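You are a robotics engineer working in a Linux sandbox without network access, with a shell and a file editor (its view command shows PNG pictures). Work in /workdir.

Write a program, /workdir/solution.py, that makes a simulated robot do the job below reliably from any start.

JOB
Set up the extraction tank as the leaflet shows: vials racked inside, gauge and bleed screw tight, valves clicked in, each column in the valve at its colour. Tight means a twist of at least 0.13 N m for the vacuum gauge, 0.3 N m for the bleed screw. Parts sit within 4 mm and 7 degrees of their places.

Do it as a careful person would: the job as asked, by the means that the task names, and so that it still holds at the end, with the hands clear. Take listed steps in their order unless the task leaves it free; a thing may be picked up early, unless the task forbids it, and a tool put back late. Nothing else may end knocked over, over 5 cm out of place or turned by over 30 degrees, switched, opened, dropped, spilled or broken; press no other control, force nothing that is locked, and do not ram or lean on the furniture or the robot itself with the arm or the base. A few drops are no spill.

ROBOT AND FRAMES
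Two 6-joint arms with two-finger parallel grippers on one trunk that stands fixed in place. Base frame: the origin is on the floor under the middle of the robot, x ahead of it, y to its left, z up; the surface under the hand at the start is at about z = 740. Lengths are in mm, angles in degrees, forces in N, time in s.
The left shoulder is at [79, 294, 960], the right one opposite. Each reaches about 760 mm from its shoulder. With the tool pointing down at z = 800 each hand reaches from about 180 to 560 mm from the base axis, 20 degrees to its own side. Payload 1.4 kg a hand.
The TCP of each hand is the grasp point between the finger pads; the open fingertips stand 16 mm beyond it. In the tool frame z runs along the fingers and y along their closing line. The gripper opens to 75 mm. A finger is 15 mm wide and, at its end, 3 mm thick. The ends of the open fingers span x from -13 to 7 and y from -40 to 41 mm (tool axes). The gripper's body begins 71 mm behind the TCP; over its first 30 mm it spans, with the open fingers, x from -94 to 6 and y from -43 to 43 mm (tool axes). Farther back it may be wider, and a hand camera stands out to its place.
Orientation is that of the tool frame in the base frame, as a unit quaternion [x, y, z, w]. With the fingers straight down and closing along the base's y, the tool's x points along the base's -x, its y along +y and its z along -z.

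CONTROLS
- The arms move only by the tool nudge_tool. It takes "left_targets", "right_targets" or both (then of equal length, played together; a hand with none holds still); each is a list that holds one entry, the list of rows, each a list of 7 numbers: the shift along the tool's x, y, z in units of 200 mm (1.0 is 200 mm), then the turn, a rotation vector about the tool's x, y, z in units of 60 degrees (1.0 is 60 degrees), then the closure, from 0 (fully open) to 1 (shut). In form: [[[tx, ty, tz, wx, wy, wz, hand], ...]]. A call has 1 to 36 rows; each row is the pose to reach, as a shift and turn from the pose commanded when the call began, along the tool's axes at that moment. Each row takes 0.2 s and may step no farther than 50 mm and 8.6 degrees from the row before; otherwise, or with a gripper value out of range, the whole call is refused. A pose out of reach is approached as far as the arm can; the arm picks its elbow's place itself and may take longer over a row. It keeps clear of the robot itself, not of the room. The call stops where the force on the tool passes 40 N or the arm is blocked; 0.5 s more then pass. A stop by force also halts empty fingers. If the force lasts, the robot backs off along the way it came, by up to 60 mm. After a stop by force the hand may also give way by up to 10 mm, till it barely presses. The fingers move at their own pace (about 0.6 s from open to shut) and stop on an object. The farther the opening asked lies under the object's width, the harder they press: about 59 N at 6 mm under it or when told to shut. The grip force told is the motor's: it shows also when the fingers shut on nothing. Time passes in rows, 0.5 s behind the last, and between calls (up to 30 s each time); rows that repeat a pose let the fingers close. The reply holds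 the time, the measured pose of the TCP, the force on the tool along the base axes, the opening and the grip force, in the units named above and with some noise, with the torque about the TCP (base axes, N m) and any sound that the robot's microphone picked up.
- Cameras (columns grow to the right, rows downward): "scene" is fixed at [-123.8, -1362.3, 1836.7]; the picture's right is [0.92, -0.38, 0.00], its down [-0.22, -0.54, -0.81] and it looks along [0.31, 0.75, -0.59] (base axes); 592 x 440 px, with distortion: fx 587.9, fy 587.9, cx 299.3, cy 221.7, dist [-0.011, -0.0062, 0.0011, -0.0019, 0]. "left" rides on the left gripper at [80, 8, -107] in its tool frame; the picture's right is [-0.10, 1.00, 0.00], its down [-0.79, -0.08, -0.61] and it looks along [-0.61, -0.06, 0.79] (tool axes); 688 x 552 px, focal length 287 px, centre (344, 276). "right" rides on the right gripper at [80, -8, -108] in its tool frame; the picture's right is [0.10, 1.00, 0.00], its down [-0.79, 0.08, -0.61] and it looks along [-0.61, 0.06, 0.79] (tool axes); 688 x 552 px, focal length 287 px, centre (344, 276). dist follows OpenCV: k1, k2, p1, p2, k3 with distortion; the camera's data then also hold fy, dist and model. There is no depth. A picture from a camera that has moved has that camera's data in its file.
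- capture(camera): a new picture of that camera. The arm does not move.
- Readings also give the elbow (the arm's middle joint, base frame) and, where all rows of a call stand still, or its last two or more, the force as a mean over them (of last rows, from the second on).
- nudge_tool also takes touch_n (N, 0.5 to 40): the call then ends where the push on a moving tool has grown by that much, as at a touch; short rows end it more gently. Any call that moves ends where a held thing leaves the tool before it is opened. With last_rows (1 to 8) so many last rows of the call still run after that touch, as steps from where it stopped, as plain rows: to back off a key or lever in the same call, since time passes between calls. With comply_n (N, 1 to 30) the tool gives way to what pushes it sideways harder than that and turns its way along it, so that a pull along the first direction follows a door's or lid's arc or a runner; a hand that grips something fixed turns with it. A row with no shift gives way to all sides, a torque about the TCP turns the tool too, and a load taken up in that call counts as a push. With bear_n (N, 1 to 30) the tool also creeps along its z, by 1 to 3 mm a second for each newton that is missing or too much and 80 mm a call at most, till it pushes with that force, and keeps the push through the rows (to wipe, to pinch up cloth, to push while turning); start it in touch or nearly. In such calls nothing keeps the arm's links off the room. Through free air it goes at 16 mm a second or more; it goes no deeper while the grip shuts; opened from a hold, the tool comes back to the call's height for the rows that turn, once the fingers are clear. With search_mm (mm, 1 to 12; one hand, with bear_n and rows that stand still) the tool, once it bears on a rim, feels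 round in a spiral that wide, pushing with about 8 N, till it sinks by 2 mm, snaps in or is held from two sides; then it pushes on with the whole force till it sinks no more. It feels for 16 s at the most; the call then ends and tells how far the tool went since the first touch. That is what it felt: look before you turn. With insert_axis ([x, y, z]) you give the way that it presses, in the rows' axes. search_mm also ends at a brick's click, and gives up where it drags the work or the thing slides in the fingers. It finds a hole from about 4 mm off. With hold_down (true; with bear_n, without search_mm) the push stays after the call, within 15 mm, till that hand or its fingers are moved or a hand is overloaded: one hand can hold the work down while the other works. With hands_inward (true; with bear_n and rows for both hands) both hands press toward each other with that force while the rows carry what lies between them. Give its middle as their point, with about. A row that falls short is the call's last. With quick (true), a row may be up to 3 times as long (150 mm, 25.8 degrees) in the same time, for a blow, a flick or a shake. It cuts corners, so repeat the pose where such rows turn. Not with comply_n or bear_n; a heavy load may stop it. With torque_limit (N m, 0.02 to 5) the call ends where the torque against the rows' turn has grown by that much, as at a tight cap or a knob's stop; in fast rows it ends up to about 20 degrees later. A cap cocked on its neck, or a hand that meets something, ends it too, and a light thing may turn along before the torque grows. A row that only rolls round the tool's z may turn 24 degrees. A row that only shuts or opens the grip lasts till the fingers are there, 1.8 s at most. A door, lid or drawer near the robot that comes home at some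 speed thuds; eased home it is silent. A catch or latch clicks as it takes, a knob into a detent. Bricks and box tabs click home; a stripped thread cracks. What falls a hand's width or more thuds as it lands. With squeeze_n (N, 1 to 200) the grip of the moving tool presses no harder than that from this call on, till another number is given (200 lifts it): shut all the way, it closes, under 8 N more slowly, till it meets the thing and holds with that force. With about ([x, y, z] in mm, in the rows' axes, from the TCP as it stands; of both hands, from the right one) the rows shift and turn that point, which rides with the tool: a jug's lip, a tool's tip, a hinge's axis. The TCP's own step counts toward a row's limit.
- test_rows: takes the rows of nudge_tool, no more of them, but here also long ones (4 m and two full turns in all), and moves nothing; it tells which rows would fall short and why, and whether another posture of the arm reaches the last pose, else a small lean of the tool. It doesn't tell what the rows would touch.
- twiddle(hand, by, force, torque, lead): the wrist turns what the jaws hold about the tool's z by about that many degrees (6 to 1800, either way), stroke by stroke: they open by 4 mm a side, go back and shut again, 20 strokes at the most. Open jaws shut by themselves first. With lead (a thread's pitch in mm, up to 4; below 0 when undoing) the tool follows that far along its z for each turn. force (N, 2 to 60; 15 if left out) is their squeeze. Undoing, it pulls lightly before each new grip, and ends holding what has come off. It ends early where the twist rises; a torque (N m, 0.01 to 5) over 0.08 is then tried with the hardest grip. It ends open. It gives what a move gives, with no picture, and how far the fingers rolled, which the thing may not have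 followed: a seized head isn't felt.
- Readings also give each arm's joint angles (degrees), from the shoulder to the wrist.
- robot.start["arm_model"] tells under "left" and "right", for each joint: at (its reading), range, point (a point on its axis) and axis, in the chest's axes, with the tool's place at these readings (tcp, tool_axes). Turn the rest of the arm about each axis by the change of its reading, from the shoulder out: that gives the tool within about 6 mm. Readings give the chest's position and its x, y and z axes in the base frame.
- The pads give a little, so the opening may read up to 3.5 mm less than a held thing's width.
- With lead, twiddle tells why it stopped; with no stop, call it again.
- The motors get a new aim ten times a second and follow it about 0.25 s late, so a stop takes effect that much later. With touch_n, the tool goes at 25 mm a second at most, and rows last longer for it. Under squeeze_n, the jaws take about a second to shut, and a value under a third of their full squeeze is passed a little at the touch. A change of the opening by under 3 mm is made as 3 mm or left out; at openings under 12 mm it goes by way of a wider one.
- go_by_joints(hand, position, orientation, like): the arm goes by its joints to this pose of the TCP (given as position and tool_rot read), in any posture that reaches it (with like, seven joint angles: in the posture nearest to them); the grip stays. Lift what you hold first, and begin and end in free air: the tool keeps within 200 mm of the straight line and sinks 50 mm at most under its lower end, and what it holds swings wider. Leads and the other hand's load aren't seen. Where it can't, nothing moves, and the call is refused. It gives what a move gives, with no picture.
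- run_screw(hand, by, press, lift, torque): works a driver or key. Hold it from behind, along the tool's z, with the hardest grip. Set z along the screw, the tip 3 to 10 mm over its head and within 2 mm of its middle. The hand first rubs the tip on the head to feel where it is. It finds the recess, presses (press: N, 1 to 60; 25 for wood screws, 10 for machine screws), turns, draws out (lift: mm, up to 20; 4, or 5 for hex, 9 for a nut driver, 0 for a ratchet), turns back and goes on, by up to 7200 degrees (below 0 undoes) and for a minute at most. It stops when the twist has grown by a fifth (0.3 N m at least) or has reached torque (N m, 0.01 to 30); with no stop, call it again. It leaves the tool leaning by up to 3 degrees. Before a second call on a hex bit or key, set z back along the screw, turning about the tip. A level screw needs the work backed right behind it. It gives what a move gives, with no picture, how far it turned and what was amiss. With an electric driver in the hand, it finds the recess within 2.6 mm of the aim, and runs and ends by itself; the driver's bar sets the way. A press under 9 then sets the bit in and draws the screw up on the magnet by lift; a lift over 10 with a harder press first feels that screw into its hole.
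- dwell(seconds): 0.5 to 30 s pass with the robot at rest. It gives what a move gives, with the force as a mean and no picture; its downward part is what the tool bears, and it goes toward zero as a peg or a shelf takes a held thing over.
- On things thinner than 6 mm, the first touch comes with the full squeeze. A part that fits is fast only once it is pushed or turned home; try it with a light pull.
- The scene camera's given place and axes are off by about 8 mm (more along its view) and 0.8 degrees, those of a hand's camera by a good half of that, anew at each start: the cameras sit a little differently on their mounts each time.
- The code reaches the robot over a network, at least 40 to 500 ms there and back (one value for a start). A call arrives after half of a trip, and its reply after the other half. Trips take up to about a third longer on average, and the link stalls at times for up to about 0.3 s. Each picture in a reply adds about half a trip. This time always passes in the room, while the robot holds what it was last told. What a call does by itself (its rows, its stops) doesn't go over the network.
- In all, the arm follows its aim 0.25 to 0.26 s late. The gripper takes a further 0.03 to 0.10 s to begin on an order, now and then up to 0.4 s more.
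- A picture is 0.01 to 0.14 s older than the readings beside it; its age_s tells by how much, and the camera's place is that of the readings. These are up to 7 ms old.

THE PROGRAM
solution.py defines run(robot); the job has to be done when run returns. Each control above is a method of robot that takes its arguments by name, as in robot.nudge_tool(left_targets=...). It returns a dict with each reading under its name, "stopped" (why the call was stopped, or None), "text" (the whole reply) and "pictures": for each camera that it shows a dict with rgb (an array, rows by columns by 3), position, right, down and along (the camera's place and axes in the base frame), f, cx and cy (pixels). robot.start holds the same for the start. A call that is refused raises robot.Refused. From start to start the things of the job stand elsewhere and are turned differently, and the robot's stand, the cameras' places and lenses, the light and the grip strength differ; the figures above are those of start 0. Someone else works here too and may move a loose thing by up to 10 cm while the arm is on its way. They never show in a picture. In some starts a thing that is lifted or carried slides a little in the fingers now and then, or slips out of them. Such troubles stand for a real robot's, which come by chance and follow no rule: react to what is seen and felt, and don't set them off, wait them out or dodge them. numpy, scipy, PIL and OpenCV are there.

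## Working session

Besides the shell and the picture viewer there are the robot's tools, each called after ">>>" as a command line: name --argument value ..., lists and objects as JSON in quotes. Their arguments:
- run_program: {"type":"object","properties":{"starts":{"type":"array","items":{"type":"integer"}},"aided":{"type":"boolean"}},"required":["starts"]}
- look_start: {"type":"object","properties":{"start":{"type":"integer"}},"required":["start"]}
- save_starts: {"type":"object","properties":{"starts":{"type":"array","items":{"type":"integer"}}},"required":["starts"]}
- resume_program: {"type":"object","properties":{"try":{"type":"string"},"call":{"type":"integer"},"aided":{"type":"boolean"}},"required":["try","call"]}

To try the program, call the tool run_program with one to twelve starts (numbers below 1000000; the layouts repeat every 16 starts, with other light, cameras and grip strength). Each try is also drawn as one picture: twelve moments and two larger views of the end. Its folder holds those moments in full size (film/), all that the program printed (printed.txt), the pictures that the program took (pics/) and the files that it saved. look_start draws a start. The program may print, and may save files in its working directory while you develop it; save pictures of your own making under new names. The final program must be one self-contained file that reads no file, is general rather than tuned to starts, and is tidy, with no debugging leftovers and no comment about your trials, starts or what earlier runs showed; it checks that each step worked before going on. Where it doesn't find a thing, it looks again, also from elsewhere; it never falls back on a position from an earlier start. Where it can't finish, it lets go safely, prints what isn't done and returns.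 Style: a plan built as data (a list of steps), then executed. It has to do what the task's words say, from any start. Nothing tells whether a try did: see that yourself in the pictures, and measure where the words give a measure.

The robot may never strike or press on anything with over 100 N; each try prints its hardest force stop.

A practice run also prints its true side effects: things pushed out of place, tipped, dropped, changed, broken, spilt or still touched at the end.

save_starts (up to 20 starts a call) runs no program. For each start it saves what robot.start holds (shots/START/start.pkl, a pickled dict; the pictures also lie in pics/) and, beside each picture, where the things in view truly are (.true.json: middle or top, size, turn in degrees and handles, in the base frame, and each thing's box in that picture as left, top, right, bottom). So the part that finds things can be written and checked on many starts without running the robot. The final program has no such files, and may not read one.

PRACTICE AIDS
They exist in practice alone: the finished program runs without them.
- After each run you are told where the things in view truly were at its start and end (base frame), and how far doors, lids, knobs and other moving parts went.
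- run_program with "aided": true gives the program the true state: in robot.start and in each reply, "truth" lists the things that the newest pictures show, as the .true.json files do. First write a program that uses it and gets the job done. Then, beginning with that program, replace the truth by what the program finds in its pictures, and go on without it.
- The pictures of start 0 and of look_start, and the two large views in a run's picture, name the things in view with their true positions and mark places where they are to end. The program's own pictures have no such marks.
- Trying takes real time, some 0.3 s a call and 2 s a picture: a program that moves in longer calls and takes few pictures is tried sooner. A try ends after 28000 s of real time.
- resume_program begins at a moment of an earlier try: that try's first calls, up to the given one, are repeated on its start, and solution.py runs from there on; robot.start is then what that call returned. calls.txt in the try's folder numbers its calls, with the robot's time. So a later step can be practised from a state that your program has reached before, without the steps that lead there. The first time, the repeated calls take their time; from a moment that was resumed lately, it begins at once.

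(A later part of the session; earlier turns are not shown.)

View /workdir/v/a.png

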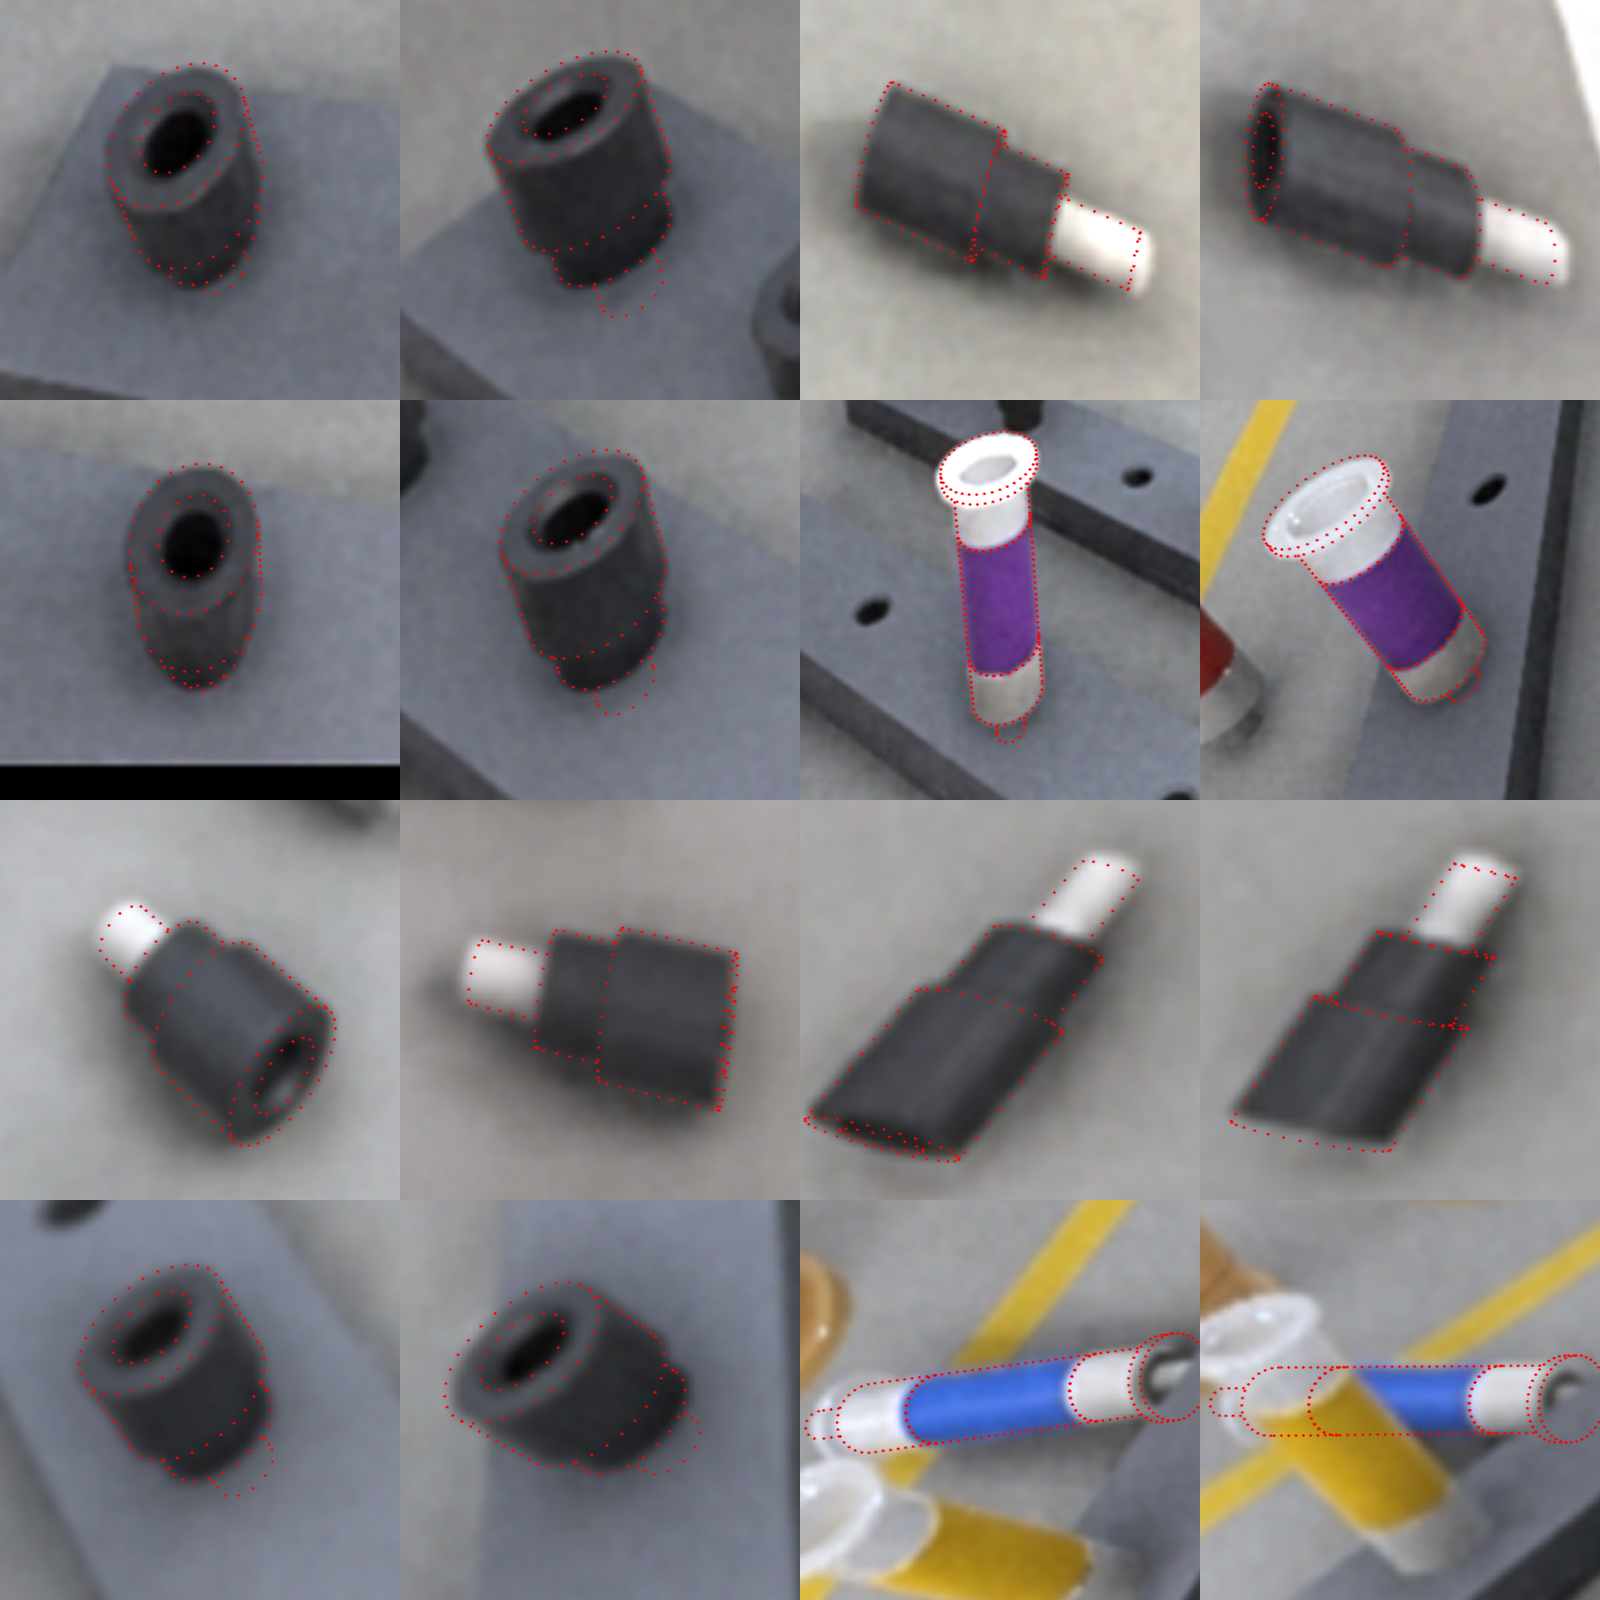

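```bash
cd /workdir; ls; wc -l src/*.py dev/*.py
```

```text
dev
pics
runs
shots
solution.py
src
start0
v
   271 src/a_motion.py
   180 src/b_shapes.py
   424 src/c_sight.py
   210 src/d_search.py
    16 dev/ba.py
    76 dev/ba2.py
    46 dev/ba3.py
    42 dev/base0.py
    34 dev/base1.py
    34 dev/cal.py
    71 dev/dims.py
    58 dev/dims2.py
    21 dev/evalfit.py
    30 dev/exp6.py
    34 dev/exp_head.py
    20 dev/expcal.py
    64 dev/fingers.py
    34 dev/fitk.py
    13 dev/gt.py
    33 dev/gt7.py
    28 dev/kfit.py
    26 dev/kfit2.py
    43 dev/kin.py
    31 dev/lib.py
    38 dev/pick.py
    14 dev/plot.py
    15 dev/sheet.py
    43 dev/srch.py
    17 dev/stiff.py
    10 dev/t.py
     8 dev/truth.py
    11 dev/zoom.py
  1995 total
```

```bash
cd /workdir; cat src/a_motion.py src/b_shapes.py
```

```text
from functools import cached_property, lru_cache

import cv2
import numpy as np
from scipy.spatial.transform import Rotation

UP = np.array([0.0, 0.0, 1.0])
BENCH = 740.0
JOINTS = [0, 1, 3, 4, 5, 6]
SPRINGS = np.array([80.0, 80.0, 80.0, 10.0, 10.0, 10.0])     # N m per radian
DEAD_BAND = np.radians([0.43, 0.86, 0.6, 0.6, 0.4, 0.52])    # first guess, refined while moving
BACKLASH = np.radians([0.15, 0.06, 0.0, 0.05, 0.08, 0.06])
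LINK_MASSES = [1.5, 1.0, 0.45, 0.4, 0.7]
FULL_OPENING = 75.0


class Trouble(Exception):
    """A step did not work as it should."""


# ---------------------------------------------------------------- geometry

def unit(v):
    v = np.asarray(v, float)
    return v / np.maximum(np.linalg.norm(v, axis=-1, keepdims=True), 1e-12)


def norm(v):
    return float(np.linalg.norm(v))


def turn(v):
    return cv2.Rodrigues(np.asarray(v, float))[0]


def turn_of(R):
    return Rotation.from_matrix(R).as_rotvec()


def frame(p=(0, 0, 0), R=np.eye(3)):
    T = np.eye(4)
    T[:3, :3], T[:3, 3] = R, p
    return T


def inverse(T):
    return frame(-T[:3, :3].T @ T[:3, 3], T[:3, :3].T)


def apply(T, points):
    return np.asarray(points, float) @ T[:3, :3].T + T[:3, 3]


def shifted(T, d):
    return frame(T[:3, 3] + d, T[:3, :3])


def blend(A, B, s):
    return frame(A[:3, 3] + s * (B[:3, 3] - A[:3, 3]),
                 turn(s * turn_of(B[:3, :3] @ A[:3, :3].T)) @ A[:3, :3])


def gap(A, B):
    """Distance in mm and angle in degrees between two frames."""
    return norm(A[:3, 3] - B[:3, 3]), np.degrees(norm(turn_of(A[:3, :3] @ B[:3, :3].T)))


def spin(degrees):
    return turn([0, 0, np.radians(degrees)])


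def heading(v):
    return float(np.degrees(np.arctan2(v[1], v[0])))


def wrap(degrees, period=360.0):
    return (degrees + period / 2) % period - period / 2


def tool(p, yaw=0.0, pitch=0.0):
    """Tool frame that faces along yaw; pitch 0 points down, 90 points level. The pads stay upright."""
    return frame(p, spin(yaw) @ turn([0, -np.radians(pitch), 0]) @ np.diag([-1.0, 1.0, -1.0]))


# ---------------------------------------------------------------- arms

class Chain:
    """Kinematics of one arm."""

    def __init__(self, model, chest):
        self.at = np.radians(np.array(model["at"])[JOINTS])
        self.low, self.high = np.radians(np.array(model["range"])[JOINTS]).T
        self.points = np.array(model["point"])[JOINTS] + chest
        self.axes = unit(np.array(model["axis"])[JOINTS])
        axes = Rotation.from_matrix(np.array(model["tool_axes"]).T).as_matrix()
        self.home = frame(np.array(model["tcp"]) + chest, axes)

    def forward(self, q):
        """The tool frame, and a point on and the direction of each joint's axis."""
        R, t = np.eye(3), np.zeros(3)
        points, axes = np.empty((6, 3)), np.empty((6, 3))
        for j in range(6):
            points[j], axes[j] = R @ self.points[j] + t, R @ self.axes[j]
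            R = R @ turn(self.axes[j] * (q[j] - self.at[j]))
            t = points[j] - R @ self.points[j]
        return frame(t, R) @ self.home, points, axes

    def jacobian(self, q):
        T, points, axes = self.forward(q)
        return np.vstack([np.cross(axes, T[:3, 3] - points).T, axes.T])

    def solve(self, T, q, margin=0.0):
        """Joint angles for a tool frame, starting from q; None if it is out of reach."""
        low, high = self.low + margin, self.high - margin
        before = np.inf
        for count in range(40):
            now, points, axes = self.forward(q)
            error = np.r_[T[:3, 3] - now[:3, 3], 200 * cv2.Rodrigues(T[:3, :3] @ now[:3, :3].T)[0][:, 0]]
            size = norm(error)
            if size < 0.02:
                return q
            if count > 8 and size > 0.97 * before:
                return None
            before = size
            J = np.vstack([np.cross(axes, now[:3, 3] - points).T, 200 * axes.T])
            step = np.linalg.solve(J.T @ J + (1 + size) * np.eye(6), J.T @ error)
            q = np.clip(q + step * min(1.0, 0.6 / np.abs(step).max()), low, high)
        return None

    def guess(self, T):
        """A posture with the elbow up, from which to solve for a tool frame."""
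        wrist = apply(T, [-44, 0, -170]) - self.points[0]
        side = self.axes[0, 2]
        bearing = heading(wrist)
        roll = wrap(heading(T[:3, 1]) - 90 - bearing)
        return np.radians([side * bearing, 35, 75, 45, 90, -side * np.clip(roll, -110, 110)])

    def weight_torques(self, q):
        T, points, axes = self.forward(q)
        centres = np.array([(points[1] + points[2]) / 2, (points[2] + points[3]) / 2,
                            (points[3] + points[4]) / 2, points[4], points[5] + 30 * T[:3, 2]])
        moments = np.array(LINK_MASSES)[:, None] * centres
        torques = np.zeros(6)
        for j in range(1, 6):
            lever = moments[j - 1:].sum(0) - sum(LINK_MASSES[j - 1:]) * points[j]
            torques[j] = -9.81e-3 * (lever[1] * axes[j, 0] - lever[0] * axes[j, 1])
        return torques


class Drive:
    """Moves one arm by joint paths and makes up for its soft, sticky joints."""

    def __init__(self, name, start):
        self.name = name
        self.chain = Chain(start["arm_model"][name], np.array([0.0, 0.0, round(start["chest position"][2])]))
        self.closure = max(0.0, 1 - start[name + "_opening"] / FULL_OPENING)
        self.q = None
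        self.read(start)
        self.lag = np.stack([np.zeros(6), DEAD_BAND], 1)          # per joint: bias and half dead band
        self.lag_cov = np.array([np.diag([0.01 ** 2, (0.4 * w) ** 2]) for w in DEAD_BAND])
        self.anchor()

    def read(self, reply):
        name = self.name
        self.told = frame(reply[name + "_position"], Rotation.from_quat(reply[name + "_tool_rot"]).as_matrix())
        rough = np.radians(np.array(reply[name + "_joint angles"])[JOINTS])
        T = self.chain.forward(rough)[0]
        J = self.chain.jacobian(rough) * np.array([10, 10, 10, 1e3, 1e3, 1e3])[:, None]
        error = np.r_[10 * (self.told[:3, 3] - T[:3, 3]), 1e3 * turn_of(self.told[:3, :3] @ T[:3, :3].T)]
        motors = rough + np.linalg.solve(J.T @ J + 1e6 * np.eye(6), J.T @ error)
        self.q = motors if self.q is None else np.clip(self.q - 2 * BACKLASH * self.swung, motors - BACKLASH, motors + BACKLASH)
        self.swung = np.zeros(6)
        self.opening = reply[name + "_opening"]
        self.grip_force = reply[name + "_grip_force"]
        self.force = np.array(reply[name + "_contact_force"])
        self.torque = np.array(reply[name + "_ft_torque"])

    def anchor(self):
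        """Takes the command to be where the arm is, after a call that moved it by itself."""
        self.aim = self.q.copy()
        self.way = np.zeros(6)
        self.lag[:, 0] = 0
        self.unsettle(0.015)

    def unsettle(self, radians):
        self.lag_cov[:, 0, 0] += radians ** 2

    def aims(self, path, wrench=None):
        """Commanded joint angles that make the arm follow a path while it pushes with a wrench."""
        out, way, mark = [], self.way.copy(), self.q.copy()
        for k, q in enumerate(path):
            moving = np.abs(q - mark) > np.radians(0.04)
            way[moving] = np.sign(q - mark)[moving]
            mark[moving] = q[moving]
            aim = q + self.lag[:, 0] + self.lag[:, 1] * way
            if wrench is not None:
                aim = aim + self.chain.jacobian(q).T @ (wrench[k] * [1e-3, 1e-3, 1e-3, 1, 1, 1]) / SPRINGS
            out.append(np.clip(aim, self.chain.low + 0.004, self.chain.high - 0.004))
        return out, way

    def learn(self, before):
        """Updates the friction model from where a move through free air has ended."""
        travel = np.abs(self.q - before).max()
        for j in range(6):
            P = self.lag_cov[j] + np.diag([(0.0012 + 0.012 * min(travel, 1.0)) ** 2, 0.0003 ** 2])
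            h = np.array([1.0, self.way[j]])
            gain = P @ h / (h @ P @ h + 0.0006 ** 2)
            self.lag[j] += gain * (self.aim[j] - self.q[j] - h @ self.lag[j])
            self.lag[j, 1] = np.clip(self.lag[j, 1], 0.2 * DEAD_BAND[j], 2.5 * DEAD_BAND[j])
            self.lag_cov[j] = P - np.outer(gain, h @ P)

    def row(self, origin, aim):
        T = origin @ self.chain.forward(aim)[0]
        return [float(v) for v in np.r_[T[:3, 3] / 200, np.degrees(turn_of(T[:3, :3])) / 60, self.closure]]


class Body:
    """Both arms, and the calls that move them."""

    def __init__(self, robot):
        self.robot = robot
        self.drives = {name: Drive(name, robot.start) for name in ("left", "right")}
        self.heard = ""

    def take(self, reply):
        for drive in self.drives.values():
            drive.read(reply)
        self.heard = reply["text"]
        return reply

    def send(self, aims, **options):
        """Plays commanded joint paths of equal length; says whether they ran to their end."""
        drives = [self.drives[name] for name in aims]
        rows = {drive.name: [] for drive in drives}
        last = {drive.name: drive.aim for drive in drives}
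        for k in range(len(aims[drives[0].name])):
            steps = [gap(d.chain.forward(last[d.name])[0], d.chain.forward(aims[d.name][k])[0]) for d in drives]
            parts = int(max(max(mm / 44, degrees / 7.6) for mm, degrees in steps)) + 1
            for name in rows:
                rows[name] += [last[name] + (aims[name][k] - last[name]) * (i + 1) / parts for i in range(parts)]
                last[name] = aims[name][k]
        heard = ""
        for first in range(0, len(rows[drives[0].name]), 36):
            targets = {}
            for drive in drives:
                origin = inverse(drive.chain.forward(drive.aim)[0])
                batch = rows[drive.name][first:first + 36]
                targets[drive.name + "_targets"] = [[drive.row(origin, aim) for aim in batch]]
                drive.aim = batch[-1]
            reply = self.take(self.robot.nudge_tool(**targets, **options))
            self.heard = heard = heard + reply["text"]
            if reply["stopped"] or "reach" in reply["text"]:
                for drive in drives:
                    drive.anchor()
                return False
        return True

    def follow(self, paths, wrenches=None, free=True, **options):
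        """Moves along joint paths (one per arm, one entry per row)."""
        count = max(len(path) for path in paths.values())
        aims, before = {}, {}
        for name, path in paths.items():
            drive = self.drives[name]
            before[name] = drive.q
            aims[name], drive.way = drive.aims(path, (wrenches or {}).get(name))
            aims[name] += [aims[name][-1]] * (count - len(path))
        done = self.send(aims, **options)
        if done and free:
            for name in paths:
                self.drives[name].learn(before[name])
        return done

# ---------------------------------------------------------------- shapes

# Colours of upward faces, as multiples of the bench's colour.
TONES = {
    "black": (0.39, 0.4, 0.42), "hole": (0.18, 0.18, 0.18), "white": (1.45, 1.45, 1.47), "grey": (1.22, 1.25, 1.28),
    "floor": (1.06, 1.14, 1.13), "slate": (0.72, 0.78, 0.88), "teal": (0.53, 0.8, 0.95), "brown": (0.64, 0.42, 0.33),
    "brass": (1.2, 0.93, 0.3), "red": (1.21, 0.47, 0.45), "yellow": (1.41, 1.18, 0.39), "green": (0.44, 0.96, 0.57),
    "blue": (0.43, 0.7, 1.33), "purple": (0.81, 0.53, 1.1), "glass": None,
}
COLOURS = ["red", "yellow", "green", "blue", "purple"]
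PITCH = 34.0                                      # between ports, and between the rack's holes
SLOTS = [PITCH * (k - 2) for k in range(5)]
STORES = [48.0 * (k - 2) for k in range(5)]       # holes of the strips that the small parts come in
STUD = 111.6
FACES = [(0, 1, 2), (4, 5, 6), (0, 1, 4), (2, 3, 6), (0, 2, 4), (1, 3, 5)]
SEAMS = [(a, a | bit) for a in range(8) for bit in (1, 2, 4) if not a & bit]


def brick(x, y, z, tone):
    """A box; a single number stands for a half width."""
    x, y = [(-v, v) if np.isscalar(v) else v for v in (x, y)]
    return np.array([[a, b, c] for a in x for b in y for c in z], float), tone


def rod(radius, z, tone, x=0.0):
    return np.array([x, 0.0, radius, *z]), tone


def walls(x, y, thickness, z, tone):
    return [brick(x, sorted((s * y, s * (y - thickness))), z, tone) for s in (-1, 1)] + \
           [brick(sorted((s * x, s * (x - thickness))), y - thickness, z, tone) for s in (-1, 1)]


def spaced(a, b, step):
    count = max(1, int(round(norm(b - a) / step)))
    return a + (b - a) * ((np.arange(count) + 0.5) / count)[:, None]


class Shape:
    """A rigid thing made of six-sided bricks and of rods along its z."""

    def __init__(self, *solids, shaded_to=-np.inf):
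        self.shaded_to = shaded_to                # edges under this height are lost in the thing's own shadow
        bricks = [(data, tone) for data, tone in solids if data.ndim == 2]
        rods = [(data, tone) for data, tone in solids if data.ndim == 1]
        self.corners = np.array([data for data, _ in bricks]).reshape(-1, 8, 3)
        self.rods = np.array([data for data, _ in rods]).reshape(-1, 5)
        self.opaque = np.array([TONES[tone] is not None for _, tone in bricks], bool)
        self.tones = np.array([TONES[tone] for _, tone in bricks + rods if TONES[tone]])
        a, b, c = (self.corners[:, list(k)] for k in zip(*FACES))
        normals = unit(np.cross(b - a, c - a))
        normals *= np.sign(((a - self.corners.mean(1, keepdims=True)) * normals).sum(2, keepdims=True))
        self.normals, self.offsets = normals, (normals * a).sum(2)
        ends = [self.rods[:, [0, 1, k]] + self.rods[:, [2]] * [x, y, 0]
                for k in (3, 4) for x, y in ((1, 0), (-1, 0), (0, 1), (0, -1))]
        self.extremes = np.vstack([self.corners.reshape(-1, 3)] + ends)
        self.centre = (self.extremes.min(0) + self.extremes.max(0)) / 2
        self.radius = np.linalg.norm(self.extremes - self.centre, axis=1).max()

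    def cast(self, eye, rays):
        """For each unit ray from the eye: how far it goes, and the tone and the normal of what it hits."""
        reach, normals = [], []
        if self.opaque.any():
            faces = self.normals[self.opaque]
            slope = (rays @ faces.reshape(-1, 3).T).reshape(len(rays), -1, 6)
            t = (self.offsets[self.opaque] - faces @ eye) / np.where(np.abs(slope) < 1e-9, 1e-9, slope)
            entering = np.where(slope < 0, t, -np.inf)
            near = entering.max(2)
            reach.append(np.where((near > 0) & (near < np.where(slope >= 0, t, np.inf).min(2)), near, np.inf))
            normals.append(faces[np.arange(len(faces)), entering.argmax(2)])
        if len(self.rods):
            start, flat = eye[:2] - self.rods[:, :2], rays[:, :2]
            a, b = (flat ** 2).sum(1, keepdims=True) + 1e-12, flat @ start.T
            square = b ** 2 - a * ((start ** 2).sum(1) - self.rods[:, 2] ** 2)
            root = np.sqrt(np.maximum(square, 0))
            caps = (self.rods[:, 3:] - eye[2]) / np.where(np.abs(rays[:, 2]) < 1e-9, 1e-9, rays[:, 2])[:, None, None]
            side = (-b - root) / a
            near, far = np.maximum(side, caps.min(2)), np.minimum((-b + root) / a, caps.max(2))
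            reach.append(np.where((square > 0) & (near > 0) & (near < far), near, np.inf))
            radial = np.dstack([(start + side[..., None] * flat[:, None]) / self.rods[:, 2:3], np.zeros_like(side)])
            normals.append(np.where((side < near)[..., None], -np.sign(rays[:, 2])[:, None, None] * UP, radial))
        reach = np.hstack(reach)
        rows, first = np.arange(len(rays)), reach.argmin(1)
        return reach[rows, first], self.tones[first], np.concatenate(normals, 1)[rows, first]

    def edges(self, eye, step):
        """Points and directions of the edges and outlines that may show from the eye."""
        points, directions = [], []
        for corners, normals, offsets in zip(*(a[self.opaque] for a in (self.corners, self.normals, self.offsets))):
            facing = np.abs(corners @ normals.T - offsets)[:, normals @ eye > offsets] < 1e-3
            flat = abs(corners[1, 2] - corners[0, 2]) < 0.2
            for a, b in SEAMS:
                if (facing[a] & facing[b]).any() and (a & b & 1 or not flat):
                    points.append(spaced(corners[a], corners[b], step))
                    directions.append(np.tile(unit(corners[b] - corners[a]), (len(points[-1]), 1)))
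        for x, y, radius, low, high in self.rods:
            angles = np.linspace(0, 2 * np.pi, max(8, int(2 * np.pi * radius / step)), endpoint=False)
            ring = np.c_[np.cos(angles), np.sin(angles), 0 * angles]
            for z in ([high] if high - low < 0.2 else [low, high]):
                points.append([x, y, z] + radius * ring)
                directions.append(np.cross(UP, ring))
            away = eye[:2] - [x, y]
            if high - low > 1 and norm(away) > radius:
                for sign in (-1, 1):
                    angle = np.arctan2(away[1], away[0]) + sign * np.arccos(radius / norm(away))
                    foot = np.array([x + radius * np.cos(angle), y + radius * np.sin(angle), low])
                    points.append(spaced(foot, foot + (high - low) * UP, step))
                    directions.append(np.tile(UP, (len(points[-1]), 1)))
        points, directions = np.vstack(points), np.vstack(directions)
        return points[points[:, 2] > self.shaded_to], directions[points[:, 2] > self.shaded_to]

    @cached_property
    def cloud(self):
        """Points on the surface, a few millimetres apart."""
        points = []
        for corners in self.corners:
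            for a, b, c in FACES:
                u, v = corners[b] - corners[a], corners[c] - corners[a]
                s, t = np.meshgrid(*(np.linspace(0, 1, int(norm(w) / 6) + 2) for w in (u, v)))
                points.append(corners[a] + s.reshape(-1, 1) * u + t.reshape(-1, 1) * v)
        for x, y, radius, low, high in self.rods:
            s, t = np.meshgrid(np.linspace(0, 2 * np.pi, int(1.6 * radius) + 4, endpoint=False),
                               np.linspace(low, high, int((high - low) / 5) + 2))
            points.append(np.c_[x + radius * np.cos(s.ravel()), y + radius * np.sin(s.ravel()), t.ravel()])
        points = np.vstack(points)
        return points[np.unique(np.round(points / 1.5), axis=0, return_index=True)[1]]

    def distance(self, points):
        """How far each point is from the shape at least; below zero inside."""
        found = [np.full(len(points), np.inf)]
        if len(self.corners):
            beyond = (points @ self.normals.reshape(-1, 3).T).reshape(len(points), -1, 6) - self.offsets
            found.append(beyond.max(2).min(1))
        for x, y, radius, low, high in self.rods:
            found.append(np.maximum(np.hypot(points[:, 0] - x, points[:, 1] - y) - radius,
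                                    np.maximum(low - points[:, 2], points[:, 2] - high)))
        return np.min(found, 0)


def decal(z):
    return z, z + 0.1


SHAPES = {
    "tank": Shape(brick(142, 50, (0, 7), "black"), brick(130.2, 39, (7, 12.7), "floor"),
                  *walls(130, 39, 7, (12.7, 92), "glass"), *walls(130.4, 39.2, 7.5, (92, 92.7), "black")),
    "rack": Shape(brick(121, 30, (0, 2.8), "teal"), brick(99.8, 14, (2.8, 9.2), "teal"), brick(99.8, 14, (32, 51.7), "teal"),
                  *[brick(sorted((92.4 * s, 99.8 * s)), 14, (9.2, 32), "teal") for s in (-1, 1)],
                  *[brick(sorted((92.4 * s, 99.8 * s)), 9.6, (51.7, 69.3), "teal") for s in (-1, 1)]),
    "lid": Shape(brick(122, 31, (0, 6), "black"), brick(130, 39, (6, 11.9), "grey"), brick(126, 15.1, (11.9, 25.6), "grey"),
                 *[brick((x - 12, x + 12), y, decal(11.9), colour)
                   for x, colour in zip(SLOTS, COLOURS) for y in ((-35, -19), (19, 35))],
                 *[rod(3.3, decal(25.6), "hole", x) for x in SLOTS],
                 *[rod(4.8, (25.6, 37), "grey", x) for x in (-STUD, STUD)], shaded_to=10),
    "strip": Shape(brick(117.8, 16, (0, 14), "slate"), *[rod(3.8, decal(14), "hole", x) for x in STORES]),
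    "tray": Shape(brick(117.8, 19, (0, 24.3), "slate")),
    "vial": Shape(rod(7.4, (0, 66), "brown"), rod(6.3, decal(66), "hole")),
    "gauge": Shape(rod(9.3, (0, 14.5), "brass"), rod(20, (14.5, 33), "black"), rod(18.2, decal(33), "white")),
    "screw": Shape(rod(9.1, (0, 13.3), "brass"), rod(13, (13.3, 26), "brass")),
    "valve": Shape(rod(3.1, (0, 9), "white"), rod(5.7, (9, 17), "black"), rod(7.3, (17, 31), "black"),
                   rod(4, decal(31), "hole")),
    **{colour: Shape(rod(3, (0, 10), "white"), rod(7.4, (10, 23), "white"), rod(7.4, (23, 54.5), colour),
                     rod(7.4, (54.5, 67.7), "white"), rod(9.6, (67.7, 70), "white")) for colour in COLOURS},
}

# Cuts through a finger along the tool's z: z, front x, back x, thickness.
FINGER = np.array([[16, 4, -3, 2], [13, 6.5, -6.3, 2.5], [6, 6.5, -12.5, 3.7], [-2, 6.5, -19.1, 5.2],
                   [-12, 6.5, -25.3, 6.8], [-27, 6.5, -34.8, 12.9], [-42, 6.5, -45, 19.3], [-71, 6.5, -94, 24]])


@lru_cache(maxsize=None)
def gripper(opening, side):
    """The hand in its tool frame; side is 1 for the left hand and -1 for the right."""
    fingers = [(np.array([[cut[1 + a], sign * (opening / 2 + b * cut[3]), cut[0]]
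                          for a in (0, 1) for b in (0, 1) for cut in pair]), "black")
               for sign in (-1, 1) for pair in zip(FINGER, FINGER[1:])]
    return Shape(*fingers, brick((-94, 7), max(43, opening / 2 + 22), (-101, -71), "black"),
                 brick((-80, 2), opening / 2 + 1, (-71, -62), "black"),
                 rod(33, (-215, -101), "black", -44))
```

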